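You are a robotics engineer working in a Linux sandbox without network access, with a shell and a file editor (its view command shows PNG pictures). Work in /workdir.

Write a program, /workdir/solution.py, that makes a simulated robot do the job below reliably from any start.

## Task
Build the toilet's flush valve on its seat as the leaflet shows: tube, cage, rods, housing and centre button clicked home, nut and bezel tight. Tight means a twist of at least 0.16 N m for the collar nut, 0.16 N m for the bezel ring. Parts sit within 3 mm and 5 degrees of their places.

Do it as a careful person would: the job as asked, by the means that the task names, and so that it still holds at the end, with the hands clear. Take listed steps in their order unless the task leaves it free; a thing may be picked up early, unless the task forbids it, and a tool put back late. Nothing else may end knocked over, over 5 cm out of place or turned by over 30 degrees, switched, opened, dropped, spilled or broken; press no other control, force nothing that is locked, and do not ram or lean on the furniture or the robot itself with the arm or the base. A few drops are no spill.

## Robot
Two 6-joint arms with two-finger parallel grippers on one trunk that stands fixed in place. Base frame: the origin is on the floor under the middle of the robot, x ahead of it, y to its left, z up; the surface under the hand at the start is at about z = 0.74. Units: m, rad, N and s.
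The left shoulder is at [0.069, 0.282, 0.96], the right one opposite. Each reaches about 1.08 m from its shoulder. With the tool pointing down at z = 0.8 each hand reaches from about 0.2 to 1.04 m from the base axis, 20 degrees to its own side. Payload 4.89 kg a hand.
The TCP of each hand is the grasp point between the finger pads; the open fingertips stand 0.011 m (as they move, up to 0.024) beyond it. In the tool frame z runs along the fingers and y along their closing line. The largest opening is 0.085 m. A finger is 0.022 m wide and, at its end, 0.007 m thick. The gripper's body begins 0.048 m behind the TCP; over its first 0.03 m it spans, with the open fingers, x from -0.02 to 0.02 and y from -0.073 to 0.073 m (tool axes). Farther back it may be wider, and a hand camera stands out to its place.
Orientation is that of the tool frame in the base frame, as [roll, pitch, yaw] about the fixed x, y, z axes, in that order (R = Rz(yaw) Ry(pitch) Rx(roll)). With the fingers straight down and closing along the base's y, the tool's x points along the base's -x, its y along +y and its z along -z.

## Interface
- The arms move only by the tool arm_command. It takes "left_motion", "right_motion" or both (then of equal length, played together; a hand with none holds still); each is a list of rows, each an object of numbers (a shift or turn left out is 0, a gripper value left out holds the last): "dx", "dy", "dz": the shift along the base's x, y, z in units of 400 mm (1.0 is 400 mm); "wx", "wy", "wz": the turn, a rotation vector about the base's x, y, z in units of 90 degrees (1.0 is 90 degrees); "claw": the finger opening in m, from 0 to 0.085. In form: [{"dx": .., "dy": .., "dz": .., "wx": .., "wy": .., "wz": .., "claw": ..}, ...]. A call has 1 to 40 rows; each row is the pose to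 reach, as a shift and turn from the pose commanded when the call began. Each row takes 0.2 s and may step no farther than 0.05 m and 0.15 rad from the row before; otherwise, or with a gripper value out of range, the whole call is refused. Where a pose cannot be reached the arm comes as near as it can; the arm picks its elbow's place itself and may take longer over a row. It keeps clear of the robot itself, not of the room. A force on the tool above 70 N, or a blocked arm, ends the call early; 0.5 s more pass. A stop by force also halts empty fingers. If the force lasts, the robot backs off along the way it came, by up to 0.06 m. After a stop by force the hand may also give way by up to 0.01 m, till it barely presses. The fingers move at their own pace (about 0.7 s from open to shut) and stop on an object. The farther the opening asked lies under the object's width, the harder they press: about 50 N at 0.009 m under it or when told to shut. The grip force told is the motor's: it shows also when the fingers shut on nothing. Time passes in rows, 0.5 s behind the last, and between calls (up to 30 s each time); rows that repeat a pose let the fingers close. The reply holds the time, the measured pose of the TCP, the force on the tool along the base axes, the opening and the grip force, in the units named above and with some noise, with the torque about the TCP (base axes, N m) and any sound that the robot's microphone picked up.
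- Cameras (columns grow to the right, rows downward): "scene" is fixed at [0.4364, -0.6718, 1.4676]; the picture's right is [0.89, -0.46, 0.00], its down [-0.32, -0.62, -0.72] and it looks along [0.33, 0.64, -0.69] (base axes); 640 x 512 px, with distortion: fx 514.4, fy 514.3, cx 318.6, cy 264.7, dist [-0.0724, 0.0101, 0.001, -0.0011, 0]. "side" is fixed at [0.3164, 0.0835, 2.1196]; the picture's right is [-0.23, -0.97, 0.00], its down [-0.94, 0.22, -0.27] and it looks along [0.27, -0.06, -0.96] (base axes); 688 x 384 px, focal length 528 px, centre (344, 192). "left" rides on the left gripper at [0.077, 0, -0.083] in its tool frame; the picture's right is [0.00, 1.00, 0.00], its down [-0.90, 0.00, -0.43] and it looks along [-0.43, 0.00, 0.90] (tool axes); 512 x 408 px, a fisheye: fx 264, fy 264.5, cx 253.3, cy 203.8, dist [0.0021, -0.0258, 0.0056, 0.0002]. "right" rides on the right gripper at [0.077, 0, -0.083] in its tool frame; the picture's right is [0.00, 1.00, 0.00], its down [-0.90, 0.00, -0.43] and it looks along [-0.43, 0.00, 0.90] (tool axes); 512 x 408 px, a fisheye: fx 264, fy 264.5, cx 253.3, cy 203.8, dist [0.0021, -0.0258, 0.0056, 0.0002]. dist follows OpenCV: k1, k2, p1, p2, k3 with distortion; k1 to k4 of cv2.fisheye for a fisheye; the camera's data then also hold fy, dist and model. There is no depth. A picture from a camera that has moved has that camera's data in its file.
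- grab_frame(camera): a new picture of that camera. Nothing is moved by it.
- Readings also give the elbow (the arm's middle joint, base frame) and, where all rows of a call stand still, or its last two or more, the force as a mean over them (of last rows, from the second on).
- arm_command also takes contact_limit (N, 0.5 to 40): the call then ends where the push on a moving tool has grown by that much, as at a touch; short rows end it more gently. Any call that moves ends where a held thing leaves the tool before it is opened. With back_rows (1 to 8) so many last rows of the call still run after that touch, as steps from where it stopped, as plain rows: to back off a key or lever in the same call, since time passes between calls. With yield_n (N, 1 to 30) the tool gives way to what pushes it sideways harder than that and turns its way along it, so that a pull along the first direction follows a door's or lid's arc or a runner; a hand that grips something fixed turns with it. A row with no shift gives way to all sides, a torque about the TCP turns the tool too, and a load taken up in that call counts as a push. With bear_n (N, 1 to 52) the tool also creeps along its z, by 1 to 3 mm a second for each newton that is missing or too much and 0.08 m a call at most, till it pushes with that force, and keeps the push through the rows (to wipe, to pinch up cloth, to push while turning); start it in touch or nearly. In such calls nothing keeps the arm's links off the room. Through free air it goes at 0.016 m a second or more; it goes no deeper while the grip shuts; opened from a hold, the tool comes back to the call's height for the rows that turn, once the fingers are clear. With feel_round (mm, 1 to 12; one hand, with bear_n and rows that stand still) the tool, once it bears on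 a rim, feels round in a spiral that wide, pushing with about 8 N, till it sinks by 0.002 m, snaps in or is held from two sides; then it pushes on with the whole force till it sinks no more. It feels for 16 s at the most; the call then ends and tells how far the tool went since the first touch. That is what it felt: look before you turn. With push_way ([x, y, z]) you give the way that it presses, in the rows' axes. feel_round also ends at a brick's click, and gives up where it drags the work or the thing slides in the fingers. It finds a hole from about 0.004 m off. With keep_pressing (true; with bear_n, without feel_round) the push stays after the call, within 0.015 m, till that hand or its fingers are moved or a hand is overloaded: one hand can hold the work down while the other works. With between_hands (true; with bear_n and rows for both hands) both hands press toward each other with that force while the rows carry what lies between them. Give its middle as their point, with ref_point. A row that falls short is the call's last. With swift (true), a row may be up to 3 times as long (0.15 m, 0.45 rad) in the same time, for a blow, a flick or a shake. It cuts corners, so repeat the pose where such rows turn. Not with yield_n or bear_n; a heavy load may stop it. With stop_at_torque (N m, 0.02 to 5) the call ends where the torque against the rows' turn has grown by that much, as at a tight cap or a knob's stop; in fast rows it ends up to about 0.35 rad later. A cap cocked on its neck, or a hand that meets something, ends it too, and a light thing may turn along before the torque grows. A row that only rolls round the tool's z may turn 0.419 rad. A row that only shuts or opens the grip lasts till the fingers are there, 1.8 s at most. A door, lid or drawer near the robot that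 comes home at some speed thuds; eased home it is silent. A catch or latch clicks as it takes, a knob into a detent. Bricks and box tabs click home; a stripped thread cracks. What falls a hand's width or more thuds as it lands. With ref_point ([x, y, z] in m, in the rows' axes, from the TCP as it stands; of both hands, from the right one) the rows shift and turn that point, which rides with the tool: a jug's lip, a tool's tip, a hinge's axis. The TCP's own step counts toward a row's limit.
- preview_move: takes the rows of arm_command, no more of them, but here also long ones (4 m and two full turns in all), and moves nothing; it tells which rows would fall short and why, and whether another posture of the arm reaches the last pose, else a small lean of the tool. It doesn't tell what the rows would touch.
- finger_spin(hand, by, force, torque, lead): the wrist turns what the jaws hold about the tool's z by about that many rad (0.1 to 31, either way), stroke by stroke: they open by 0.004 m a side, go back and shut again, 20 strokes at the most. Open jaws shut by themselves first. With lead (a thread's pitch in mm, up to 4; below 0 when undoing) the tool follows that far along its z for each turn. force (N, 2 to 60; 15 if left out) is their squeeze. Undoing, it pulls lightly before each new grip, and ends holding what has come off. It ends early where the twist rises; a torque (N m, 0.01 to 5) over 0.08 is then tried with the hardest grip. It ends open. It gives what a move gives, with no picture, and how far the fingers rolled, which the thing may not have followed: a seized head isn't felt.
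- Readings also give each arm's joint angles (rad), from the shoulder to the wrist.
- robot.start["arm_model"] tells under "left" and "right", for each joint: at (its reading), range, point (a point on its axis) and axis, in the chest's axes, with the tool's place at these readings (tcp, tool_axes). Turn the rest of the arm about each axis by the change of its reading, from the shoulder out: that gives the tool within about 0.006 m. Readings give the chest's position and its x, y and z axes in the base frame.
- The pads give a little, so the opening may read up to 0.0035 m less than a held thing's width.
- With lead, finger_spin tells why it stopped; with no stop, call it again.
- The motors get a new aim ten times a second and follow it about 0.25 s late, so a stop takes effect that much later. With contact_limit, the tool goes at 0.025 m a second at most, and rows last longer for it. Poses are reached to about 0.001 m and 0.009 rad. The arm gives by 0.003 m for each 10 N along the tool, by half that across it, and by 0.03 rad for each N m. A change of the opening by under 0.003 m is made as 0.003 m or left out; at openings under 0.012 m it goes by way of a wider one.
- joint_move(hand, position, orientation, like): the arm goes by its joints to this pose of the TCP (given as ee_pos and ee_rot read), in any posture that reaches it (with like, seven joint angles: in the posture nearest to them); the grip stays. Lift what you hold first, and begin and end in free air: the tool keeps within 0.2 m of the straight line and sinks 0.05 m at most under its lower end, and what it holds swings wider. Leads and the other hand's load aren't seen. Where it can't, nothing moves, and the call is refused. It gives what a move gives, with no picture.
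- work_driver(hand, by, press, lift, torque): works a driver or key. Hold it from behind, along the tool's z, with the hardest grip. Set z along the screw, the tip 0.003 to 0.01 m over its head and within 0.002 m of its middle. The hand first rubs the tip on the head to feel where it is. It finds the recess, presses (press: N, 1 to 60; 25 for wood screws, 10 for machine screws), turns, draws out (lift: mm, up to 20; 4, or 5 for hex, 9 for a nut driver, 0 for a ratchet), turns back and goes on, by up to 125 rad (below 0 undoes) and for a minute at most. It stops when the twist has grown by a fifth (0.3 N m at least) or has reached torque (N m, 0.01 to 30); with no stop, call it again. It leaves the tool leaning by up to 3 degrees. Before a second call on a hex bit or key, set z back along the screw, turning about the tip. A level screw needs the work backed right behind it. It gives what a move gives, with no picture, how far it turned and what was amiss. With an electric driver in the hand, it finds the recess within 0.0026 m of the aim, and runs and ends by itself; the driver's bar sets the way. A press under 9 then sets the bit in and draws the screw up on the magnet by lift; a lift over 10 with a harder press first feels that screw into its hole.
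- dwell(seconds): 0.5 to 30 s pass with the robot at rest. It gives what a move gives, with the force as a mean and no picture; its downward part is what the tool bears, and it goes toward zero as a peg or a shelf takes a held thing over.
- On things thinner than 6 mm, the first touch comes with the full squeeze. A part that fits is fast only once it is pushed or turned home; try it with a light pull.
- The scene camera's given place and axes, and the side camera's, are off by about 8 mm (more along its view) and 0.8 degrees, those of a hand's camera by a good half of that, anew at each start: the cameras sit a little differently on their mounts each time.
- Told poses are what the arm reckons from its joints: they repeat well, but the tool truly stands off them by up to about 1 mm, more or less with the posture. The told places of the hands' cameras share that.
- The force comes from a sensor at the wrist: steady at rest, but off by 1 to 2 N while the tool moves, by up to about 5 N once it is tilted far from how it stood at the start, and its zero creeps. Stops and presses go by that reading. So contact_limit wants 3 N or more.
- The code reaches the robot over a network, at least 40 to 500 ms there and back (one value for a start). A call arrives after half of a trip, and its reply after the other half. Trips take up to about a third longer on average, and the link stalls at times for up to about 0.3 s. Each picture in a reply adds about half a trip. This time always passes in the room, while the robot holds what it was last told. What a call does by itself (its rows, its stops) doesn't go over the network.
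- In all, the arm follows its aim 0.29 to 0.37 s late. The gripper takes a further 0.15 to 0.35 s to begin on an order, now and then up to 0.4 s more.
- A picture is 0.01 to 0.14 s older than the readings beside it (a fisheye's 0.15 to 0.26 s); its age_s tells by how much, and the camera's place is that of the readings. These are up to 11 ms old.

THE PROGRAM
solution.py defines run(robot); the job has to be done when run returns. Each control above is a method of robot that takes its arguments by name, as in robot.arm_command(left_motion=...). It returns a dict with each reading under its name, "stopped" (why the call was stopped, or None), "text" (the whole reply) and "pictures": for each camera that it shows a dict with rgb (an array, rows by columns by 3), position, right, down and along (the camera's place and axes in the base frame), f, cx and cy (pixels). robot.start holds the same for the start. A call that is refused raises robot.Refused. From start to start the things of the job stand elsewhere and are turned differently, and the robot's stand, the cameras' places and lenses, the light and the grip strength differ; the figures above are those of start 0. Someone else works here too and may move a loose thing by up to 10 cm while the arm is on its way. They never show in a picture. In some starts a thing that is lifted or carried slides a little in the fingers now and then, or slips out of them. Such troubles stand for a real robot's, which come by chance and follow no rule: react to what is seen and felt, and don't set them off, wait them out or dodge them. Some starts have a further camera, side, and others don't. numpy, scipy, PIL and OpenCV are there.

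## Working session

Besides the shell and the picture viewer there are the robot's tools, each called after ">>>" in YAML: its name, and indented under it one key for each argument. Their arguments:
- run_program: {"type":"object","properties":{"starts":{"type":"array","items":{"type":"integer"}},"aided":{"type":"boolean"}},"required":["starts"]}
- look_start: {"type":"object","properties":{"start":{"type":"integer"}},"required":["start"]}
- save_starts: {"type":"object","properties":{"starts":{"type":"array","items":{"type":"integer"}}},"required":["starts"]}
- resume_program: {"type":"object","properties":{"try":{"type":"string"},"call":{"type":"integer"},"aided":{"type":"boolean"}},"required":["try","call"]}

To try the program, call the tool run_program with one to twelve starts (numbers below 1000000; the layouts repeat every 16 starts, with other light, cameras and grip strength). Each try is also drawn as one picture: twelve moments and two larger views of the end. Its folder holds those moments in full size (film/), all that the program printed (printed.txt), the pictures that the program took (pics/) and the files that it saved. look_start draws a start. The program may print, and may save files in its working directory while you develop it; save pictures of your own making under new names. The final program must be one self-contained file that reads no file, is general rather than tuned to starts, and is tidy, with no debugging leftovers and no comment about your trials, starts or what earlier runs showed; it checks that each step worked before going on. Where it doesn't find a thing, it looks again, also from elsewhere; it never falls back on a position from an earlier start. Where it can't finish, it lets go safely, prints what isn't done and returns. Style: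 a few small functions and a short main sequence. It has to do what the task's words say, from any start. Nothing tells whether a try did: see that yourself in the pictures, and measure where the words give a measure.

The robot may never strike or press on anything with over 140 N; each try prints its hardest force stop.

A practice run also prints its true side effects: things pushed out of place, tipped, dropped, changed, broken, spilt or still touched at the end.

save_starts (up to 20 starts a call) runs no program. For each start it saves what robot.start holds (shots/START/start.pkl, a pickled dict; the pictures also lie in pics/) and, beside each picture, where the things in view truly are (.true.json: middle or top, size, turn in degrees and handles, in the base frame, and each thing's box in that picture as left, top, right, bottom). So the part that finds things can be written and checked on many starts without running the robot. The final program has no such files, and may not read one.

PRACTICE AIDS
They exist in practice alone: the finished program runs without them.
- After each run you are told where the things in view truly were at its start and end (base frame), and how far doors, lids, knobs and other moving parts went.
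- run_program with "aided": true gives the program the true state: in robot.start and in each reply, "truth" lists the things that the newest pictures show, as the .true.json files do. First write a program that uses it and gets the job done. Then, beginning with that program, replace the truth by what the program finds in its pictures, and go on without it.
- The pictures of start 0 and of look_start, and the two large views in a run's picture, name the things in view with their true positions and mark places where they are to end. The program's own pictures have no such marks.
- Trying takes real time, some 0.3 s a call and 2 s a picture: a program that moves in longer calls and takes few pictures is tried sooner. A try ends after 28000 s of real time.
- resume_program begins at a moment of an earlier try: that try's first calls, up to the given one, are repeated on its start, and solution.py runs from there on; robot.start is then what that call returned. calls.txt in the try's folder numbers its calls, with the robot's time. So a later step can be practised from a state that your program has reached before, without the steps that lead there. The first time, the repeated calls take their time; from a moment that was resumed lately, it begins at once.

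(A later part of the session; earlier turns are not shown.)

>>> run_program:
  starts: [48,49,50,51,54,55,56,57,62,63]

```text
start 48: the program ran to its end; ended at 1966 s after 566 calls; force stops 0; side effects: none; picture: runs/031_start48/film.png
truly, at the start (base frame, m): seal disc middle [0.607, 0.266, 0.752], turned -152.0 degrees; ring float middle [0.705, 0.381, 0.755], turned -63.0 degrees; stop collar middle [0.716, 0.216, 0.748], turned -1.0 degrees; small float middle [0.727, 0.297, 0.756], turned -145.0 degrees; slider weight middle [0.921, -0.013, 0.751], turned -13.0 degrees; top bridge middle [0.654, -0.363, 0.745], turned -90.0 degrees; ring button middle [0.699, -0.199, 0.754], turned -159.0 degrees; overflow tube middle [0.854, 0.23, 0.83], turned -118.0 degrees; valve cage middle [0.592, -0.041, 0.786], turned -168.0 degrees; guide rod middle [0.832, 0.188, 0.787], turned -118.0 degrees; guide rod middle [0.812, 0.151, 0.787], turned -118.0 degrees; collar nut middle [0.556, -0.288, 0.746], turned 149.0 degrees; button housing middle [0.906, -0.25, 0.756], turned 161.0 degrees; centre button middle [0.928, -0.168, 0.75], turned 60.0 degrees; bezel ring middle [0.849, -0.133, 0.747], turned 38.0 degrees; parts holder middle [0.835, 0.193, 0.751], turned -118.0 degrees
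truly, at the end (base frame, m): seal disc middle [0.72, -0.05, 0.796], turned -123.0 degrees; ring float middle [0.72, -0.05, 0.823], turned -43.0 degrees; stop collar middle [0.72, -0.013, 0.875], turned -76.0 degrees; small float middle [0.72, -0.013, 0.899], turned 1.0 degrees; slider weight middle [0.72, -0.087, 0.878], turned 1.0 degrees; top bridge middle [0.72, -0.05, 0.931], turned 90.0 degrees; ring button middle [0.72, -0.049, 0.98], turned 148.0 degrees; overflow tube middle [0.72, -0.05, 0.878], turned -145.0 degrees; valve cage middle [0.72, -0.05, 0.829], turned -90.0 degrees; guide rod middle [0.72, -0.087, 0.899], turned -31.0 degrees; guide rod middle [0.72, -0.013, 0.899], turned 131.0 degrees; collar nut middle [0.72, -0.05, 0.942], turned -153.0 degrees; button housing middle [0.72, -0.05, 0.966], turned 173.0 degrees; centre button middle [0.72, -0.05, 0.985], turned 128.0 degrees; bezel ring middle [0.72, -0.05, 0.978], turned 88.0 degrees
Trying again: the seal disc was dropped on purpose.
Trying again: the first rod was dropped on purpose.
Trying again: the small float was dropped on purpose.
Trying again: the ring button was dropped on purpose.
The valve is built.

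start 49: the program ran to its end; ended at 2672 s after 669 calls; force stops 0; side effects: none; picture: runs/031_start49/film.png
truly, at the start (base frame, m): seal disc middle [0.469, 0.324, 0.752], turned 92.0 degrees; ring float middle [0.659, 0.191, 0.755], turned -168.0 degrees; stop collar middle [0.85, 0.345, 0.748], turned 127.0 degrees; small float middle [0.673, 0.292, 0.756], turned 114.0 degrees; slider weight middle [0.488, 0.445, 0.751], turned -157.0 degrees; top bridge middle [0.502, -0.018, 0.745], turned 137.0 degrees; ring button middle [0.422, -0.248, 0.754], turned 174.0 degrees; overflow tube middle [0.582, 0.476, 0.83], turned -74.0 degrees; valve cage middle [0.569, 0.296, 0.786], turned -89.0 degrees; guide rod middle [0.595, 0.43, 0.787], turned -74.0 degrees; guide rod middle [0.607, 0.39, 0.787], turned -74.0 degrees; collar nut middle [0.45, 0.206, 0.746], turned -108.0 degrees; button housing middle [0.663, 0.093, 0.756], turned 82.0 degrees; centre button middle [0.4, -0.041, 0.75], turned -23.0 degrees; bezel ring middle [0.571, -0.124, 0.747], turned -161.0 degrees; parts holder middle [0.593, 0.436, 0.751], turned -74.0 degrees
truly, at the end (base frame, m): seal disc middle [0.57, 0.1, 0.796], turned 75.0 degrees; ring float middle [0.57, 0.1, 0.823], turned 132.0 degrees; stop collar middle [0.85, 0.345, 0.748], turned 127.0 degrees; small float middle [0.673, 0.292, 0.756], turned 114.0 degrees; slider weight middle [0.488, 0.445, 0.751], turned -157.0 degrees; top bridge middle [0.502, -0.018, 0.745], turned 137.0 degrees; ring button middle [0.422, -0.248, 0.754], turned 174.0 degrees; overflow tube middle [0.57, 0.1, 0.878], turned -131.0 degrees; valve cage middle [0.57, 0.1, 0.829], turned -88.0 degrees; guide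 rod middle [0.601, 0.427, 0.788], turned -86.0 degrees; guide rod middle [0.569, 0.137, 0.899], turned 150.0 degrees; collar nut middle [0.45, 0.206, 0.746], turned -108.0 degrees; button housing middle [0.663, 0.093, 0.756], turned 82.0 degrees; centre button middle [0.4, -0.041, 0.75], turned -23.0 degrees; bezel ring middle [0.571, -0.124, 0.747], turned -161.0 degrees; parts holder middle [0.593, 0.436, 0.751], turned -74.0 degrees
Trying again: the overflow tube was dropped on purpose.
Trying again: the overflow tube is not where it was.
Trying again: the overflow tube is not where it was.
  return _methods._mean(a, axis=axis, dtype=dtype,
  ret = ret.dtype.type(ret / rcount)
solution.py:341: RuntimeWarning: invalid value encountered in divide
  return (xx - yy + 2j * xy) / (xx + yy + 5 * grain + 10)
Trying again: the second rod is not where it was.
Trying again: the second rod cannot be gripped where it is.
Trying again: the second rod cannot be gripped where it is.
Trying again: the second rod cannot be gripped where it is.
Trying again: the second rod cannot be gripped where it is.
Trying again: the second rod cannot be gripped where it is.
Trying again: the second rod cannot be gripped where it is.
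Trying again: the second rod cannot be gripped where it is.
Trying again: the second rod cannot be gripped where it is.
Stopped: the second rod could not be fitted. Not done: second rod, slider weight, stop collar, small float, top bridge, collar nut, button housing, ring button, centre button, bezel ring.

start 50: the program ran to its end; ended at 1719 s after 458 calls; force stops 0; side effects: dual float on the floor; picture: runs/031_start50/film.png
truly, at the start (base frame, m): seal disc middle [0.527, 0.156, 0.752], turned -96.0 degrees; ring float middle [0.504, 0.047, 0.755], turned 36.0 degrees; stop collar middle [0.53, 0.281, 0.748], turned 165.0 degrees; small float middle [0.748, 0.29, 0.756], turned -94.0 degrees; slider weight middle [0.46, 0.294, 0.751], turned 76.0 degrees; top bridge middle [0.481, -0.163, 0.745], turned 65.0 degrees; ring button middle [0.586, -0.221, 0.754], turned 97.0 degrees; overflow tube middle [0.629, 0.316, 0.83], turned -96.0 degrees; valve cage middle [0.529, 0.406, 0.786], turned 5.0 degrees; guide rod middle [0.624, 0.268, 0.787], turned -96.0 degrees; guide rod middle [0.619, 0.226, 0.787], turned -96.0 degrees; collar nut middle [0.692, -0.191, 0.746], turned 117.0 degrees; button housing middle [0.746, -0.341, 0.756], turned -17.0 degrees; centre button middle [0.723, -0.023, 0.75], turned -51.0 degrees; bezel ring middle [0.736, 0.091, 0.747], turned -86.0 degrees; parts holder middle [0.624, 0.274, 0.751], turned -96.0 degrees
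truly, at the end (base frame, m): seal disc middle [0.62, 0.0, 0.796], turned -112.0 degrees; ring float middle [0.541, -0.481, 0.015], turned -44.0 degrees; stop collar middle [0.53, 0.281, 0.748], turned 165.0 degrees; small float middle [0.748, 0.29, 0.756], turned -94.0 degrees; slider weight middle [0.46, 0.294, 0.751], turned 76.0 degrees; top bridge middle [0.481, -0.163, 0.745], turned 65.0 degrees; ring button middle [0.586, -0.221, 0.754], turned 97.0 degrees; overflow tube middle [0.62, 0.0, 0.878], turned -134.0 degrees; valve cage middle [0.529, 0.406, 0.786], turned 5.0 degrees; guide rod middle [0.624, 0.268, 0.787], turned -96.0 degrees; guide rod middle [0.619, 0.226, 0.787], turned -96.0 degrees; collar nut middle [0.692, -0.191, 0.746], turned 117.0 degrees; button housing middle [0.746, -0.341, 0.756], turned -17.0 degrees; centre button middle [0.723, -0.023, 0.75], turned -51.0 degrees; bezel ring middle [0.736, 0.091, 0.747], turned -86.0 degrees; parts holder middle [0.624, 0.274, 0.751], turned -96.0 degrees
Trying again: the ring float was dropped on purpose.
Trying again: the ring float was not found.
Trying again: the ring float is not where it was.
Trying again: the ring float was not found.
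  return _methods._mean(a, axis=axis, dtype=dtype,
  ret = ret.dtype.type(ret / rcount)
solution.py:341: RuntimeWarning: invalid value encountered in divide
  return (xx - yy + 2j * xy) / (xx + yy + 5 * grain + 10)
Trying again: the ring float was not found.
Trying again: the ring float was not found.
Trying again: the ring float was not found.
Trying again: the ring float was not found.
Trying again: the ring float was not gripped.
Stopped: the ring float could not be fitted. Not done: ring float, valve cage, first rod, second rod, slider weight, stop collar, small float, top bridge, collar nut, button housing, ring button, centre button, bezel ring.

start 51: the program ran to its end; ended at 1674 s after 504 calls; force stops 0; side effects: none; picture: runs/031_start51/film.png
truly, at the start (base frame, m): seal disc middle [0.549, -0.04, 0.752], turned -158.0 degrees; ring float middle [0.718, 0.287, 0.755], turned -103.0 degrees; stop collar middle [0.551, 0.28, 0.748], turned -79.0 degrees; small float middle [0.504, 0.352, 0.756], turned -31.0 degrees; slider weight middle [0.799, 0.266, 0.751], turned -178.0 degrees; top bridge middle [0.735, -0.287, 0.745], turned -42.0 degrees; ring button middle [0.537, -0.191, 0.754], turned -44.0 degrees; overflow tube middle [0.786, 0.446, 0.83], turned -86.0 degrees; valve cage middle [0.54, 0.133, 0.786], turned 91.0 degrees; guide rod middle [0.789, 0.398, 0.787], turned -86.0 degrees; guide rod middle [0.792, 0.356, 0.787], turned -86.0 degrees; collar nut middle [0.771, 0.001, 0.746], turned -144.0 degrees; button housing middle [0.824, 0.167, 0.756], turned -165.0 degrees; centre button middle [0.796, -0.067, 0.75], turned -161.0 degrees; bezel ring middle [0.643, -0.166, 0.747], turned -14.0 degrees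; parts holder middle [0.789, 0.404, 0.751], turned -86.0 degrees
truly, at the end (base frame, m): seal disc middle [0.67, 0.101, 0.796], turned -151.0 degrees; ring float middle [0.67, 0.101, 0.823], turned -169.0 degrees; stop collar middle [0.669, 0.137, 0.875], turned -104.0 degrees; small float middle [0.669, 0.137, 0.899], turned -136.0 degrees; slider weight middle [0.671, 0.064, 0.878], turned -104.0 degrees; top bridge middle [0.67, 0.1, 0.931], turned 91.0 degrees; ring button middle [0.67, 0.101, 0.98], turned -34.0 degrees; overflow tube middle [0.67, 0.101, 0.878], turned -115.0 degrees; valve cage middle [0.67, 0.1, 0.829], turned 92.0 degrees; guide rod middle [0.671, 0.063, 0.899], turned -15.0 degrees; guide rod middle [0.669, 0.137, 0.899], turned 137.0 degrees; collar nut middle [0.67, 0.101, 0.942], turned 87.0 degrees; button housing middle [0.67, 0.101, 0.966], turned 98.0 degrees; centre button middle [0.67, 0.101, 0.985], turned -64.0 degrees; bezel ring middle [0.67, 0.101, 0.978], turned 6.0 degrees
Trying again: the stop collar was dropped on purpose.
Trying again: the collar nut was dropped on purpose.
The collar nut slides past its thread: turning it over.
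Trying again: the button housing was dropped on purpose.
The valve is built.

start 54: the program ran to its end; ended at 1702 s after 520 calls; force stops 0; side effects: none; picture: runs/031_start54/film.png
truly, at the start (base frame, m): seal disc middle [0.909, 0.394, 0.752], turned -76.0 degrees; ring float middle [0.623, 0.269, 0.755], turned 120.0 degrees; stop collar middle [0.535, 0.415, 0.748], turned -53.0 degrees; small float middle [0.817, 0.193, 0.756], turned -114.0 degrees; slider weight middle [0.566, 0.536, 0.751], turned -124.0 degrees; top bridge middle [0.555, -0.097, 0.745], turned 81.0 degrees; ring button middle [0.543, 0.064, 0.754], turned 125.0 degrees; overflow tube middle [0.765, 0.385, 0.83], turned -70.0 degrees; valve cage middle [0.815, 0.084, 0.786], turned -13.0 degrees; guide rod middle [0.781, 0.34, 0.787], turned -70.0 degrees; guide rod middle [0.796, 0.3, 0.787], turned -70.0 degrees; collar nut middle [0.588, -0.216, 0.746], turned 27.0 degrees; button housing middle [0.758, -0.028, 0.756], turned -87.0 degrees; centre button middle [0.816, -0.166, 0.75], turned -146.0 degrees; bezel ring middle [0.523, 0.155, 0.747], turned -73.0 degrees; parts holder middle [0.779, 0.345, 0.751], turned -70.0 degrees
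truly, at the end (base frame, m): seal disc middle [0.67, 0.1, 0.796], turned -81.0 degrees; ring float middle [0.671, 0.1, 0.823], turned 125.0 degrees; stop collar middle [0.671, 0.137, 0.875], turned -143.0 degrees; small float middle [0.671, 0.137, 0.899], turned 170.0 degrees; slider weight middle [0.668, 0.063, 0.878], turned 105.0 degrees; top bridge middle [0.67, 0.1, 0.931], turned 88.0 degrees; ring button middle [0.67, 0.1, 0.98], turned 128.0 degrees; overflow tube middle [0.67, 0.1, 0.878], turned -81.0 degrees; valve cage middle [0.67, 0.1, 0.829], turned -92.0 degrees; guide rod middle [0.669, 0.063, 0.899], turned -2.0 degrees; guide rod middle [0.671, 0.137, 0.899], turned -106.0 degrees; collar nut middle [0.67, 0.1, 0.942], turned 94.0 degrees; button housing middle [0.67, 0.1, 0.965], turned -83.0 degrees; centre button middle [0.67, 0.1, 0.985], turned -56.0 degrees; bezel ring middle [0.67, 0.1, 0.978], turned -152.0 degrees
Trying again: the ring float was dropped on purpose.
Trying again: the slider weight was dropped on purpose.
Trying again: the collar nut was dropped on purpose.
Trying again: the bezel ring was dropped on purpose.
The valve is built.

start 55: the program ran to its end; ended at 3449 s after 886 calls; force stops 0; side effects: none; picture: runs/031_start55/film.png
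truly, at the start (base frame, m): seal disc middle [0.563, 0.062, 0.752], turned 159.0 degrees; ring float middle [0.649, 0.523, 0.755], turned 36.0 degrees; stop collar middle [0.808, 0.458, 0.748], turned -113.0 degrees; small float middle [0.694, 0.401, 0.756], turned 5.0 degrees; slider weight middle [0.643, 0.385, 0.751], turned 56.0 degrees; top bridge middle [0.774, -0.128, 0.745], turned -69.0 degrees; ring button middle [0.746, -0.329, 0.754], turned -110.0 degrees; overflow tube middle [0.786, 0.323, 0.83], turned -115.0 degrees; valve cage middle [0.603, 0.206, 0.786], turned 170.0 degrees; guide rod middle [0.766, 0.28, 0.787], turned -115.0 degrees; guide rod middle [0.748, 0.242, 0.787], turned -115.0 degrees; collar nut middle [0.877, 0.201, 0.746], turned -175.0 degrees; button housing middle [0.637, -0.242, 0.756], turned 177.0 degrees; centre button middle [0.887, 0.017, 0.75], turned -44.0 degrees; bezel ring middle [0.654, -0.127, 0.747], turned 174.0 degrees; parts holder middle [0.768, 0.285, 0.751], turned -115.0 degrees
truly, at the end (base frame, m): seal disc middle [0.72, 0.051, 0.796], turned 179.0 degrees; ring float middle [0.719, 0.05, 0.823], turned 72.0 degrees; stop collar middle [0.72, 0.087, 0.875], turned -86.0 degrees; small float middle [0.72, 0.087, 0.899], turned -100.0 degrees; slider weight middle [0.72, 0.014, 0.878], turned 116.0 degrees; top bridge middle [0.72, 0.05, 0.931], turned 91.0 degrees; ring button middle [0.746, -0.329, 0.754], turned -110.0 degrees; overflow tube middle [0.72, 0.051, 0.878], turned -130.0 degrees; valve cage middle [0.72, 0.05, 0.829], turned -90.0 degrees; guide rod middle [0.72, 0.013, 0.899], turned -45.0 degrees; guide rod middle [0.72, 0.087, 0.899], turned 150.0 degrees; collar nut middle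 [0.72, 0.051, 0.942], turned -153.0 degrees; button housing middle [0.066, -0.164, 0.062], turned 153.0 degrees; centre button middle [0.887, 0.017, 0.75], turned -44.0 degrees; bezel ring middle [0.654, -0.127, 0.747], turned 174.0 degrees
Trying again: the valve cage is not where it was.
Trying again: the stop collar was dropped on purpose.
Trying again: the stop collar slipped out of the fingers.
Trying again: the collar nut was dropped on purpose.
Trying again: the collar nut was not gripped.
Trying again: the collar nut was not gripped.
The collar nut slides past its thread: turning it over.
Trying again: the button housing was dropped on purpose.
Trying again: the button housing is not where it was.
Trying again: the button housing was not found.
Trying again: the button housing is not where it was.
Trying again: the button housing was not found.
Trying again: the button housing is not where it was.
Trying again: the button housing is not where it was.
Trying again: the button housing was not found.
Trying again: the button housing was not found.
Stopped: the button housing was not found. Not done: button housing, ring button, centre button, bezel ring.

start 56: the program ran to its end; ended at 2133 s after 426 calls; force stops 0; side effects: none; picture: runs/031_start56/film.png
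truly, at the start (base frame, m): seal disc middle [0.398, 0.092, 0.752], turned -160.0 degrees; ring float middle [0.412, 0.527, 0.755], turned 48.0 degrees; stop collar middle [0.49, 0.503, 0.748], turned -151.0 degrees; small float middle [0.451, 0.365, 0.756], turned -64.0 degrees; slider weight middle [0.341, 0.267, 0.751], turned -152.0 degrees; top bridge middle [0.55, -0.342, 0.745], turned 75.0 degrees; ring button middle [0.406, -0.09, 0.754], turned -154.0 degrees; overflow tube middle [0.706, 0.247, 0.83], turned -109.0 degrees; valve cage middle [0.424, 0.247, 0.786], turned -91.0 degrees; guide rod middle [0.69, 0.202, 0.787], turned -109.0 degrees; guide rod middle [0.676, 0.162, 0.787], turned -109.0 degrees; collar nut middle [0.71, 0.06, 0.746], turned -64.0 degrees; button housing middle [0.503, -0.169, 0.756], turned 80.0 degrees; centre button middle [0.387, -0.203, 0.75], turned 113.0 degrees; bezel ring middle [0.663, -0.068, 0.747], turned -13.0 degrees; parts holder middle [0.692, 0.207, 0.751], turned -109.0 degrees
truly, at the end (base frame, m): seal disc middle [0.488, 0.005, 0.794], turned 116.0 degrees; ring float middle [0.412, 0.527, 0.755], turned 48.0 degrees; stop collar middle [0.49, 0.503, 0.748], turned -151.0 degrees; small float middle [0.451, 0.365, 0.756], turned -64.0 degrees; slider weight middle [0.341, 0.267, 0.751], turned -152.0 degrees; top bridge middle [0.55, -0.342, 0.745], turned 75.0 degrees; ring button middle [0.406, -0.09, 0.754], turned -154.0 degrees; overflow tube middle [0.706, 0.247, 0.83], turned -109.0 degrees; valve cage middle [0.424, 0.247, 0.786], turned -91.0 degrees; guide rod middle [0.69, 0.202, 0.787], turned -109.0 degrees; guide rod middle [0.676, 0.162, 0.787], turned -109.0 degrees; collar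 nut middle [0.71, 0.06, 0.746], turned -64.0 degrees; button housing middle [0.503, -0.169, 0.756], turned 80.0 degrees; centre button middle [0.387, -0.203, 0.75], turned 113.0 degrees; bezel ring middle [0.663, -0.068, 0.747], turned -13.0 degrees
Trying again: the seal disc was dropped on purpose.
Trying again: something is in the way of the seal disc.
Trying again: the seal disc is not where it was.
Trying again: the seal disc was not found.
Trying again: the seal disc was not found.
Trying again: the seal disc was not found.
Trying again: the seal disc was not found.
Trying again: the seal disc was not found.
Trying again: the seal disc was not found.
Stopped: the seal disc could not be fitted. Not done: seal disc, overflow tube, ring float, valve cage, first rod, second rod, slider weight, stop collar, small float, top bridge, collar nut, button housing, ring button, centre button, bezel ring.

start 57: the program ran to its end; ended at 2194 s after 646 calls; force stops 0; side effects: none; picture: runs/031_start57/film.png
truly, at the start (base frame, m): seal disc middle [0.583, 0.05, 0.752], turned 159.0 degrees; ring float middle [0.805, 0.112, 0.755], turned 37.0 degrees; stop collar middle [0.789, 0.299, 0.748], turned 106.0 degrees; small float middle [0.547, 0.189, 0.756], turned -37.0 degrees; slider weight middle [0.581, 0.25, 0.751], turned -162.0 degrees; top bridge middle [0.674, -0.225, 0.745], turned 101.0 degrees; ring button middle [0.697, -0.348, 0.754], turned -144.0 degrees; overflow tube middle [0.71, 0.244, 0.83], turned -121.0 degrees; valve cage middle [0.863, -0.008, 0.786], turned 112.0 degrees; guide rod middle [0.685, 0.203, 0.787], turned -121.0 degrees; guide rod middle [0.663, 0.167, 0.787], turned -121.0 degrees; collar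 nut middle [0.582, -0.112, 0.746], turned -26.0 degrees; button housing middle [0.753, -0.187, 0.756], turned -159.0 degrees; centre button middle [0.875, -0.367, 0.75], turned -136.0 degrees; bezel ring middle [0.853, -0.235, 0.747], turned 175.0 degrees; parts holder middle [0.688, 0.208, 0.751], turned -121.0 degrees
truly, at the end (base frame, m): seal disc middle [0.72, -0.05, 0.796], turned 170.0 degrees; ring float middle [0.72, -0.049, 0.823], turned 33.0 degrees; stop collar middle [0.721, -0.013, 0.875], turned 32.0 degrees; small float middle [0.721, -0.013, 0.899], turned -100.0 degrees; slider weight middle [0.719, -0.087, 0.878], turned -133.0 degrees; top bridge middle [0.72, -0.05, 0.931], turned 90.0 degrees; ring button middle [0.72, -0.05, 0.98], turned -133.0 degrees; overflow tube middle [0.72, -0.05, 0.878], turned 84.0 degrees; valve cage middle [0.72, -0.05, 0.829], turned 89.0 degrees; guide rod middle [0.719, -0.087, 0.899], turned -29.0 degrees; guide rod middle [0.721, -0.013, 0.899], turned -157.0 degrees; collar nut middle [0.72, -0.05, 0.942], turned 14.0 degrees; button housing middle [0.72, -0.05, 0.966], turned -72.0 degrees; centre button middle [0.72, -0.05, 0.985], turned 90.0 degrees; bezel ring middle [0.72, -0.05, 0.978], turned -168.0 degrees
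Trying again: the overflow tube was dropped on purpose.
Trying again: the second rod was dropped on purpose.
Trying again: the top bridge was dropped on purpose.
Trying again: the collar nut was dropped on purpose.
Trying again: the collar nut slipped out of the fingers.
Trying again: the centre button was dropped on purpose.
Trying again: the centre button slipped out of the fingers.
The valve is built.

start 62: the program ran to its end; ended at 2066 s after 586 calls; force stops 0; side effects: none; picture: runs/031_start62/film.png
truly, at the start (base frame, m): seal disc middle [0.575, 0.012, 0.752], turned -89.0 degrees; ring float middle [0.613, 0.17, 0.755], turned 58.0 degrees; stop collar middle [0.646, 0.002, 0.748], turned 145.0 degrees; small float middle [0.626, 0.322, 0.756], turned 14.0 degrees; slider weight middle [0.657, 0.257, 0.751], turned -59.0 degrees; top bridge middle [0.8, -0.146, 0.745], turned -1.0 degrees; ring button middle [0.743, -0.265, 0.754], turned -81.0 degrees; overflow tube middle [0.74, 0.289, 0.83], turned -70.0 degrees; valve cage middle [0.893, 0.28, 0.786], turned -115.0 degrees; guide rod middle [0.757, 0.244, 0.787], turned -70.0 degrees; guide rod middle [0.772, 0.205, 0.787], turned -70.0 degrees; collar nut middle [0.574, -0.231, 0.746], turned -40.0 degrees; button housing middle [0.658, -0.136, 0.756], turned 180.0 degrees; centre button middle [0.642, -0.322, 0.75], turned -118.0 degrees; bezel ring middle [0.838, 0.026, 0.747], turned -46.0 degrees; parts holder middle [0.755, 0.25, 0.751], turned -70.0 degrees
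truly, at the end (base frame, m): seal disc middle [0.721, 0.0, 0.796], turned -65.0 degrees; ring float middle [0.721, -0.001, 0.823], turned 176.0 degrees; stop collar middle [0.721, 0.036, 0.875], turned 69.0 degrees; small float middle [0.722, 0.037, 0.899], turned -61.0 degrees; slider weight middle [0.719, -0.037, 0.878], turned 124.0 degrees; top bridge middle [0.72, 0.001, 0.931], turned 88.0 degrees; ring button middle [0.721, 0.0, 0.98], turned -58.0 degrees; overflow tube middle [0.721, 0.0, 0.878], turned -88.0 degrees; valve cage middle [0.72, 0.0, 0.829], turned -92.0 degrees; guide rod middle [0.719, -0.037, 0.899], turned 22.0 degrees; guide rod middle [0.721, 0.037, 0.899], turned -45.0 degrees; collar nut middle [0.721, 0.0, 0.942], turned 110.0 degrees; button housing middle [0.721, 0.0, 0.966], turned 136.0 degrees; centre button middle [0.721, 0.0, 0.985], turned -74.0 degrees; bezel ring middle [0.721, 0.0, 0.978], turned -13.0 degrees
Trying again: the ring float was dropped on purpose.
Trying again: the slider weight was dropped on purpose.
Trying again: the collar nut was dropped on purpose.
Trying again: the bezel ring was dropped on purpose.
The valve is built.

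start 63: the program ran to its end; ended at 3297 s after 976 calls; force stops 0; side effects: none; picture: runs/031_start63/film.png
truly, at the start (base frame, m): seal disc middle [0.444, 0.18, 0.752], turned -158.0 degrees; ring float middle [0.529, 0.339, 0.755], turned -20.0 degrees; stop collar middle [0.498, 0.028, 0.748], turned -39.0 degrees; small float middle [0.544, 0.237, 0.756], turned -165.0 degrees; slider weight middle [0.528, 0.132, 0.751], turned 84.0 degrees; top bridge middle [0.741, -0.073, 0.745], turned -114.0 degrees; ring button middle [0.482, -0.3, 0.754], turned 167.0 degrees; overflow tube middle [0.702, 0.315, 0.83], turned -109.0 degrees; valve cage middle [0.724, 0.101, 0.786], turned 177.0 degrees; guide rod middle [0.686, 0.27, 0.787], turned -109.0 degrees; guide rod middle [0.672, 0.23, 0.787], turned -109.0 degrees; collar nut middle [0.415, -0.181, 0.746], turned 146.0 degrees; button housing middle [0.623, -0.164, 0.756], turned -112.0 degrees; centre button middle [0.438, -0.009, 0.75], turned 51.0 degrees; bezel ring middle [0.505, -0.205, 0.747], turned 13.0 degrees; parts holder middle [0.688, 0.275, 0.751], turned -109.0 degrees
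truly, at the end (base frame, m): seal disc middle [0.57, 0.001, 0.796], turned -170.0 degrees; ring float middle [0.57, 0.0, 0.823], turned -5.0 degrees; stop collar middle [0.571, 0.037, 0.875], turned -45.0 degrees; small float middle [0.571, 0.037, 0.899], turned 69.0 degrees; slider weight middle [0.57, -0.037, 0.878], turned 130.0 degrees; top bridge middle [0.571, 0.0, 0.931], turned -91.0 degrees; ring button middle [0.481, -0.3, 0.754], turned 167.0 degrees; overflow tube middle [0.57, 0.001, 0.878], turned -132.0 degrees; valve cage middle [0.57, 0.0, 0.829], turned -91.0 degrees; guide rod middle [0.569, -0.037, 0.899], turned -33.0 degrees; guide rod middle [0.571, 0.037, 0.899], turned 172.0 degrees; collar nut middle [0.416, -0.18, 0.746], turned 143.0 degrees; button housing middle [0.623, -0.164, 0.756], turned -112.0 degrees; centre button middle [0.438, -0.009, 0.75], turned 51.0 degrees; bezel ring middle [0.505, -0.211, 0.747], turned 14.0 degrees
Trying again: the valve cage is not where it was.
Trying again: the stop collar was dropped on purpose.
Trying again: the stop collar does not go down.
Trying again: the stop collar is not where it was.
  return _methods._mean(a, axis=axis, dtype=dtype,
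  ret = ret.dtype.type(ret / rcount)
solution.py:341: RuntimeWarning: invalid value encountered in divide
  return (xx - yy + 2j * xy) / (xx + yy + 5 * grain + 10)
Trying again: the stop collar was not gripped.
Trying again: the top bridge does not go down.
Trying again: the collar nut was dropped on purpose.
Trying again: the collar nut was not gripped.
Trying again: something is in the way of the collar nut.
Trying again: the collar nut was not found.
Trying again: the collar nut is not where it was.
Trying again: the collar nut was not found.
Trying again: the collar nut is not where it was.
Trying again: the collar nut was not found.
Trying again: the collar nut was not found.
Stopped: the collar nut was not found. Not done: collar nut, button housing, ring button, centre button, bezel ring.
```

```bash
cd /workdir; f(){ echo == $1; sed -n "/DROP $2/,\$p" runs/031_start$1/log.txt | grep -v -E "CHECKPOINT|gone set|mate " | sed -e 's/array//g' -e 's/  */ /g' -e 's/\. /,/g' | cut -c1-150 | head -$3; }; f 63 "collar nut" 26; f 55 "collar nut" 20
```

```text
== 63
[593] DROP collar nut at [ 413,-181,904.]
[594] >> heard: thud
[594] PRINT Trying again: the collar nut was dropped on purpose.
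[620] gone {'ring button'}
[620] stray collar nut [(0.22, 1, ([ 485., -295., 740.])), (0.16, 1, ([702., 318., 762.])), (0.15, 0, ([358., 245., 760.])), (0.15, 0, ([358., 228., 7
[626] stray collar nut [(0.21, 1, ([ 492., -302., 740.])), (0.17, 1, ([ 481., -299., 740.])), (0.12, 1, ([ 484., -310., 740.])), (0.09, 0, ([ 474., -2
[633] stray collar nut [(0.09, 1, ([703., 315., 762.])), (0.08, 0, ([720., 233., 760.])), (0.07, 0, ([644., 251., 760.])), (0.06, 0, ([675., 257., 782
[640] stray collar nut [(0.1, 0, ([369., 241., 760.])), (0.06, 0, ([357., 240., 760.])), (0.05, 0, ([398., 329., 760.])), (0.04, 1, ([411., 255., 740.
[640] collar nut left lean 0.0 slide 0 to overflow tube
[643] #86 spot collar nut fit=0.31 moved=[-4.92 -3.78 0,]
[646] PRINT Trying again: the collar nut was not gripped.
[671] stray collar nut [(0.33, 0, ([537., -87., 794.])), (0.23, 0, ([579., -88., 794.])), (0.22, 0, ([599., -88., 794.])), (0.16, 1, ([702., 315., 762
[677] stray collar nut [(0.12, 1, ([598., -70., 774.])), (0.11, 0, ([508., -41., 794.])), (0.1, 1, ([571., 2., 959.])), (0.09, 1, ([ 476., -304., 740.
[684] stray collar nut [(0.27, 0, ([548., -99., 760.])), (0.26, 0, ([570., -99., 760.])), (0.26, 0, ([530., -99., 760.])), (0.17, 0, ([508., -34., 794
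[691] stray collar nut [(0.1, 0, ([720., 228., 760.])), (0.1, 0, ([724., 240., 760.])), (0.1, 1, ([702., 315., 762.])), (0.07, 0, ([674., 254., 782.])
[691] collar nut left lean 2.05 slide 0 to [ -1,0,0,535.55 339.26 760.1 ]
[694] #87 spot collar nut fit=0.32 moved=[4.85 0.07 0,]
[695] PRINT Trying again: something is in the way of the collar nut.
[720] stray collar nut [(0.17, 1, ([ 475., -295., 740.])), (0.15, 1, ([702., 317., 762.])), (0.13, 1, ([664., 62., 740.])), (0.12, 1, ([ 488., -317., 
[726] stray collar nut [(0.11, 0, ([ 476., -201., 760.])), (0.1, 1, ([ 489., -301., 740.])), (0.08, 1, ([ 480., -295., 740.])), (0.07, 1, ([ 483., -31
[733] stray collar nut [(0.09, 0, ([719., 228., 760.])), (0.08, 1, ([702., 315., 762.])), (0.07, 0, ([722., 243., 760.])), (0.07, 0, ([711., 265., 782
[739] stray collar nut [(0.13, 0, ([613., 36., 794.])), (0.09, 1, ([616., 27., 774.])), (0.08, 1, ([661., 55., 740.])), (0.08, 1, ([616., 61., 774.]))
[739] PRINT Trying again: the collar nut was not found.
[764] stray collar nut [(0.16, 1, ([702., 317., 762.])), (0.15, 1, ([ 486., -296., 740.])), (0.13, 1, ([592., -75., 774.])), (0.13, 1, ([ 475., -302.,
[771] stray collar nut [(0.08, 1, ([702., 315., 762.])), (0.08, 0, ([724., 245., 760.])), (0.08, 0, ([678., 264., 782.])), (0.07, 0, ([674., 254., 782
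[778] stray collar nut [(0.11, 0, ([ 474., -205., 760.])), (0.1, 1, ([ 489., -301., 740.])), (0.08, 1, ([ 476., -301., 740.])), (0.08, 1, ([ 483., -31
== 55
[302] DROP collar nut at [877,200,905.]
[303] >> heard: thud
[303] PRINT Trying again: the collar nut was dropped on purpose.
[328] stray collar nut [(0.51, 0, ([873., 211., 760.])), (0.14, 0, ([762., 259., 782.])), (0.14, 1, ([787., 322., 762.])), (0.14, 0, ([771., 276., 782
[328] collar nut left lean 0.6 slide 0 to [ 0,0,1,626.17 364.01 740,]
[332] #65 spot collar nut fit=0.58 moved=[-0.57 0.92 0,]
[335] PRINT Trying again: the collar nut was not gripped.
[361] stray collar nut [(0.19, 0, ([762., 258., 782.])), (0.17, 0, ([760., 282., 782.])), (0.16, 0, ([748., -17., 794.])), (0.15, 0, ([752., 237., 782
[368] stray collar nut [(0.53, 0, ([831., 177., 760.])), (0.16, 1, ([829., 180., 740.])), (0.11, 1, ([788., 323., 762.])), (0.1, 0, ([751., 254., 782.
[368] collar nut left lean 0.6 slide 0 to [ 0,0,1,626.17 364.01 740,]
[370] #66 spot collar nut fit=0.59 moved=[-1.29 1.39 0.01]
[373] PRINT Trying again: the collar nut was not gripped.
[399] stray collar nut [(0.49, 0, ([885., 196., 760.])), (0.15, 1, ([739., -31., 774.])), (0.14, 1, ([787., 322., 762.])), (0.14, 0, ([765., 267., 782
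[399] collar nut left lean 0.97 slide 0 to [ 0,0,1,626.17 364.01 740,]
[402] #67 spot collar nut fit=0.49 moved=[ 0.03 -1.13 0.06]
[408] #68 held collar nut fit=[0.57 0.6 ] moved=[ 0.78 0.02 -1.2 ] tilt=[-0,11,-0.]
[410] set down [-0.06 -0.09 0.9 ]
[412] collar nut left lean 0.0 slide 0 to overflow tube
[414] #69 spot collar nut fit=0.36 moved=[-1.14 -0.58 0,]
[419] #70 held collar nut fit=[0.48 0.5 ] moved=[ 0.47 -0.12 -1.2 ] tilt=[ -0,-19,-0.]
```

```bash
cd /workdir && f(){ echo == $1; sed -n "/$2/,\$p" runs/031_start$1/log.txt | grep -v -E "CHECKPOINT|gone set" | sed -e 's/array//g' -e 's/  */ /g' -e 's/\. /,/g' | cut -c1-140 | head -$3; }; f 63 "DROP stop collar" 32 | grep -v "first touch"; f 63 "before top bridge" 36 | grep -v "first touch"
```

```text
== 63
[224] DROP stop collar at [519,34,980.]
[225] >> heard: thud
[225] PRINT Trying again: the stop collar was dropped on purpose.
[250] gone {'ring button', 'bezel ring'}
[250] stray stop collar [(0.35, 1, ([ 480., -150., 740.])), (0.25, 0, ([ 485., -151., 751.])), (0.13, 1, ([572., 39., 929.])), (0.12, 0, ([5
[256] stray stop collar [(0.24, 1, ([ 482., -146., 740.])), (0.17, 0, ([ 482., -156., 751.])), (0.1, 1, ([517., -75., 774.])), (0.08, 0, ([5
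[263] stray stop collar [(0.58, 1, ([ 481., -146., 740.])), (0.32, 0, ([ 480., -153., 751.])), (0.18, 0, ([686., 238., 773.])), (0.16, 0, ([
[263] stop collar right lean 0.2 slide 0 to first rod
[266] #45 spot stop collar fit=0.37 moved=[1.72 1.7 0,]
[271] #46 held stop collar fit=[0.22 0.28] moved=[-0.49 0.63 -0.55] tilt=[ 0,15,0.]
[271] #47 mate first rod fit=0.18 moved=[-0.23 -0.43 0,] tilt=[-0,2,-0.]
[273] #48 held stop collar fit=[0.27 0.44] moved=[ 3.28 0.53 -8.49] tilt=[ 1,-65,-0.]
[273] #49 mate first rod fit=0.22 moved=[-0.15 0.1 -0,] tilt=[ 1,1,-0.]
[275] down [-0.01 0.15 68.38] [ 0.9 -1.5 1.5]
[277] down [-0.11 0,8.84] [ 0.5 -1.1 2,]
[278] >> heard: pop
[279] down [-0.19 0.04 8.94] [ 0.7 -1.7 1,]
[280] >> heard: snap
[281] down [0,0,8.94] [ 1,-1.8 1.1]
[282] >> heard: pop
[283] #50 held stop collar fit=[0.44 0.51] moved=[ 0.87 0.32 -0.84] tilt=[ 0,-6,-0.]
[283] #51 mate first rod fit=0.23 moved=[-0.61 0.2 -0,] tilt=[ 0,-0,-0.]
[285] #52 held stop collar fit=[0.51 0.51] moved=[ 0.37 0.01 -0.65] tilt=[ 1,-1,-0.]
[285] #53 mate first rod fit=0.2 moved=[0.08 0.59 0,] tilt=[ 1,-1,-0.]
[287] down [ 0.3 0.35 69.5 ] [ 0.9 -1.1 2.1]
[289] down [ 0.58 0.07 69.97] [ 0.7 -0.7 1,]
[291] down [-0.31 0.47 69.19] [ 0.8 -1.3 1.5]
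== 63
[480] top bridge right lean 0.0 slide 0 to overflow tube
[483] #69 spot top bridge fit=0.21 moved=[1.04 0.27 0,]
[488] #70 held top bridge fit=[0.14 0.61] moved=[ 1.18 1.4 -9.25] tilt=[ 1,-10,-0.]
[488] #71 mate overflow tube fit=0.0 moved=[ 0,-0,-0.] tilt=[ 0,0,-0.]
[490] #72 held top bridge fit=[0.66 0.66] moved=[ 0.36 0.15 -0.56] tilt=[ 0,11,0.]
[490] #73 mate overflow tube fit=0.0 moved=[ 0,-0,-0.] tilt=[ 0,0,-0.]
[492] down [ 0.95 0.35 45.59] [ 0.1 -0.6 1.7]
[494] down [ 0.1 0,24.36] [ 0.8 -0.7 1.8]
[495] >> heard: pop, pop
[496] >> heard: snap
[496] down [ 0.1 -0.1 9.96] [ 0.5 -1.1 2.6]
[497] >> heard: pop, pop, snap
[498] down [ 0.13 -0.29 9.55] [ 0.1 -1.2 1.5]
[500] #74 held top bridge fit=[0.62 0.62] moved=[-0.04 -0.07 -0.38] tilt=[-0,4,0.]
[500] #75 mate overflow tube fit=0.0 moved=[ 0,-0,-0.] tilt=[ 0,0,-0.]
[502] #76 held top bridge fit=[0.63 0.63] moved=[ 0.21 0.16 -0.33] tilt=[0,6,0.]
[502] #77 mate overflow tube fit=0.0 moved=[ 0,-0,-0.] tilt=[ 0,0,-0.]
[504] down [ 0.76 0.78 46.07] [ 0.3 -0.5 2.1]
[506] down [ 0.32 0.44 46.07] [ 0.4 -1,0.9]
[508] down [-0.17 -0.21 46.16] [ 0,-0.9 1.6]
[510] down [ 0.12 0.27 46.06] [ 0.7 -0.3 0.1]
[510] PRINT Trying again: the top bridge does not go down.
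[512] #78 held top bridge fit=[0.66 0.66] moved=[-0.06 0.02 -0.03] tilt=[ 0,9,-0.]
[514] set down [ 0.45 0.34 10.6 ]
[542] gone {'ring button'}
[542] stray top bridge [(0.49, 1, ([744., -73., 740.])), (0.14, 1, ([759., -41., 740.])), (0.13, 1, ([ 729., -106., 740.])), (0.13, 1, ([755
[542] top bridge left lean 0.0 slide 0 to overflow tube
[546] #79 spot top bridge fit=0.72 moved=[0.42 0.45 0.02]
[551] #80 held top bridge fit=[0.58 0.58] moved=[ 0.38 -0.01 -0.75] tilt=[ 0,-0,-0.]
[551] #81 mate overflow tube fit=0.0 moved=[ 0,-0,-0.] tilt=[ 0,0,-0.]
```

```bash
cd /workdir && ls && wc -l src/*.py && cat build.sh && cat tmp/devhead.py && cat tmp/none.py
```

```text
build.sh
dev.py
geo.py
lib0.py
pics
runs
shots
solution.py
src
src_v1
src_v2
src_v3
start0
tmp
  274 src/00_geom.py
   57 src/05_parts.py
  165 src/10_vision.py
  138 src/15_survey.py
  188 src/20_hand.py
  213 src/30_bench.py
  147 src/40_plan.py
  326 src/50_job.py
 1508 total
#!/bin/bash
cd /workdir; cat src/*.py tmp/devhead.py $1 > solution.py; python -c "import solution"


# ---- development only
import pickle, os, json, time
np.set_printoptions(suppress=True, precision=2, linewidth=200)
DEV = dict(fails=0, n=0, calls=0, verbose=False, robot=None)
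import builtins
def log(*a):
    with open('log.txt', 'a') as f: builtins.print(f"[{DEV['calls']}]", *a, file=f)
def print(*a, **k):
    log('PRINT', *a); builtins.print(*a, **k)
def say(*a):
    log(*[np.round(x, 2) if isinstance(x, (np.ndarray, float, np.floating)) else x for x in a])
def summary(): pass
def note(kind, name, view, items, others=(), **info):
    DEV['n'] += 1
    if 'tilt' in info: info['tilt'] = np.round(1000 * info['tilt'])
    log(f"#{DEV['n']} {kind} {name}", *[f"{k}={np.round(v, 2)}" for k, v in info.items()])
    os.makedirs('notes', exist_ok=True)
    names = {id(s): n for n, s in SHAPES.items()}
    pickle.dump(dict(kind=kind, name=name, lens=view.lens, side=view.hand.side, mount=view.hand.mount, fingers=view.fingers.boxes,
                     items=[((s.rings, s.boxes, s.marks), f) for s, f in items], others=[((s.rings, s.boxes, s.marks), f) for s, f in others], info=info),
                open(f"notes/{DEV['n']:03d}.pkl", 'wb'))
class Spy:
    def __init__(self, robot): self._r = robot; self.start = robot.start; self.Refused = robot.Refused
    def __getattr__(self, name):
        def call(**kw):
            DEV['calls'] += 1
            r = getattr(self._r, name)(**kw)
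            opts = {k: v for k, v in kw.items() if not k.endswith('_motion')}
            with open('replies.txt', 'a') as f: f.write(f"=== {DEV['calls']} {name} {opts}\n{r['text']}\n")
            DEV['last'] = r
            for l in re.findall('heard.*|.*left the tool.*|.*force on the tool (?!changed).*|.*blocked.*|.*short.*', r['text']): log('  >>', l[:150])
            return r
        return call
def checkpoint(bench, tag, **extra):
    pickle.dump(dict(at=bench.at, built=bench.built, mounts=[h.mount for h in bench.hands], clicks=[h.clicks for h in bench.hands], places=getattr(bench, 'places', None), calls=DEV['calls'], extra=extra), open(f'state_{DEV["calls"]}.pkl', 'wb'))
    log('CHECKPOINT', tag)
def restore(robot, path):
    st = pickle.load(open(path, 'rb'))
    run_dir = os.path.dirname(path); start = int(run_dir.split('start')[-1]) % 16
    if 'arm_model' not in robot.start or 'left_ee_pos' not in robot.start:
        first = pickle.load(open(f'/workdir/shots/{start}/start.pkl', 'rb'))
        robot.start = {**first, **robot.dwell(seconds=0.5)}
    bench = Bench(robot); bench.at, bench.built = st['at'], st['built']
    for h, m in zip(bench.hands, st['mounts']): h.mount = m
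    for h, c in zip(bench.hands, st.get('clicks', (0, 0))): h.clicks = c
    bench.places = st.get('places')
    DEV['calls'] += st['calls']
    return bench, st['extra']
def brief(hand):
    r = hand.reply; lines = [l for l in r['text'].split('\n') if not re.match(r'(left|right)[_ ]|chest|clock', l)]
    say(hand.pose[:3, 3], 'F', hand.force, 'gap', hand.gap, r[hand.side + '_grip_force'], ' | '.join(lines)[:500])
def truths(robot, *names):
    seen = {}
    for cam in ('scene', 'side', 'left', 'right'):
        try: r = robot.grab_frame(camera=cam)
        except robot.Refused: continue
        t = r.get('truth'); t = t.get('things', t) if isinstance(t, dict) else t
        for x in t or []: seen[x['name']] = x
        if all(n in seen for n in names): break
    say(" ; ".join(f"{n[:4]} {seen[n]['centre'][2]} {seen[n]['yaw']}" for n in names if n in seen))
def dump(tag, bench, views):
    pickle.dump(dict(at=bench.at, built=bench.built, mounts={h.side: h.mount for h in bench.hands}, views=[(v.hand.side, v.lens) for v in views]), open(f'{tag}_{DEV["calls"]}.pkl', 'wb'))
def dev_drop(hand, frames):
    share = hand.load and DEV.get('drop', {}).pop(hand.load.name, None)
    if share:
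        k = max(int(share * len(frames)), 1); name = hand.load.name
        log('DROP', name, 'at', np.round((frames[k - 1] @ hand.held)[:3, 3]))
        hand.load = None
        hand.send(frames[:k + 4], hand.gap + 9, max(k - 2, 0))
        raise Failed(f"the {name} was dropped on purpose")
```

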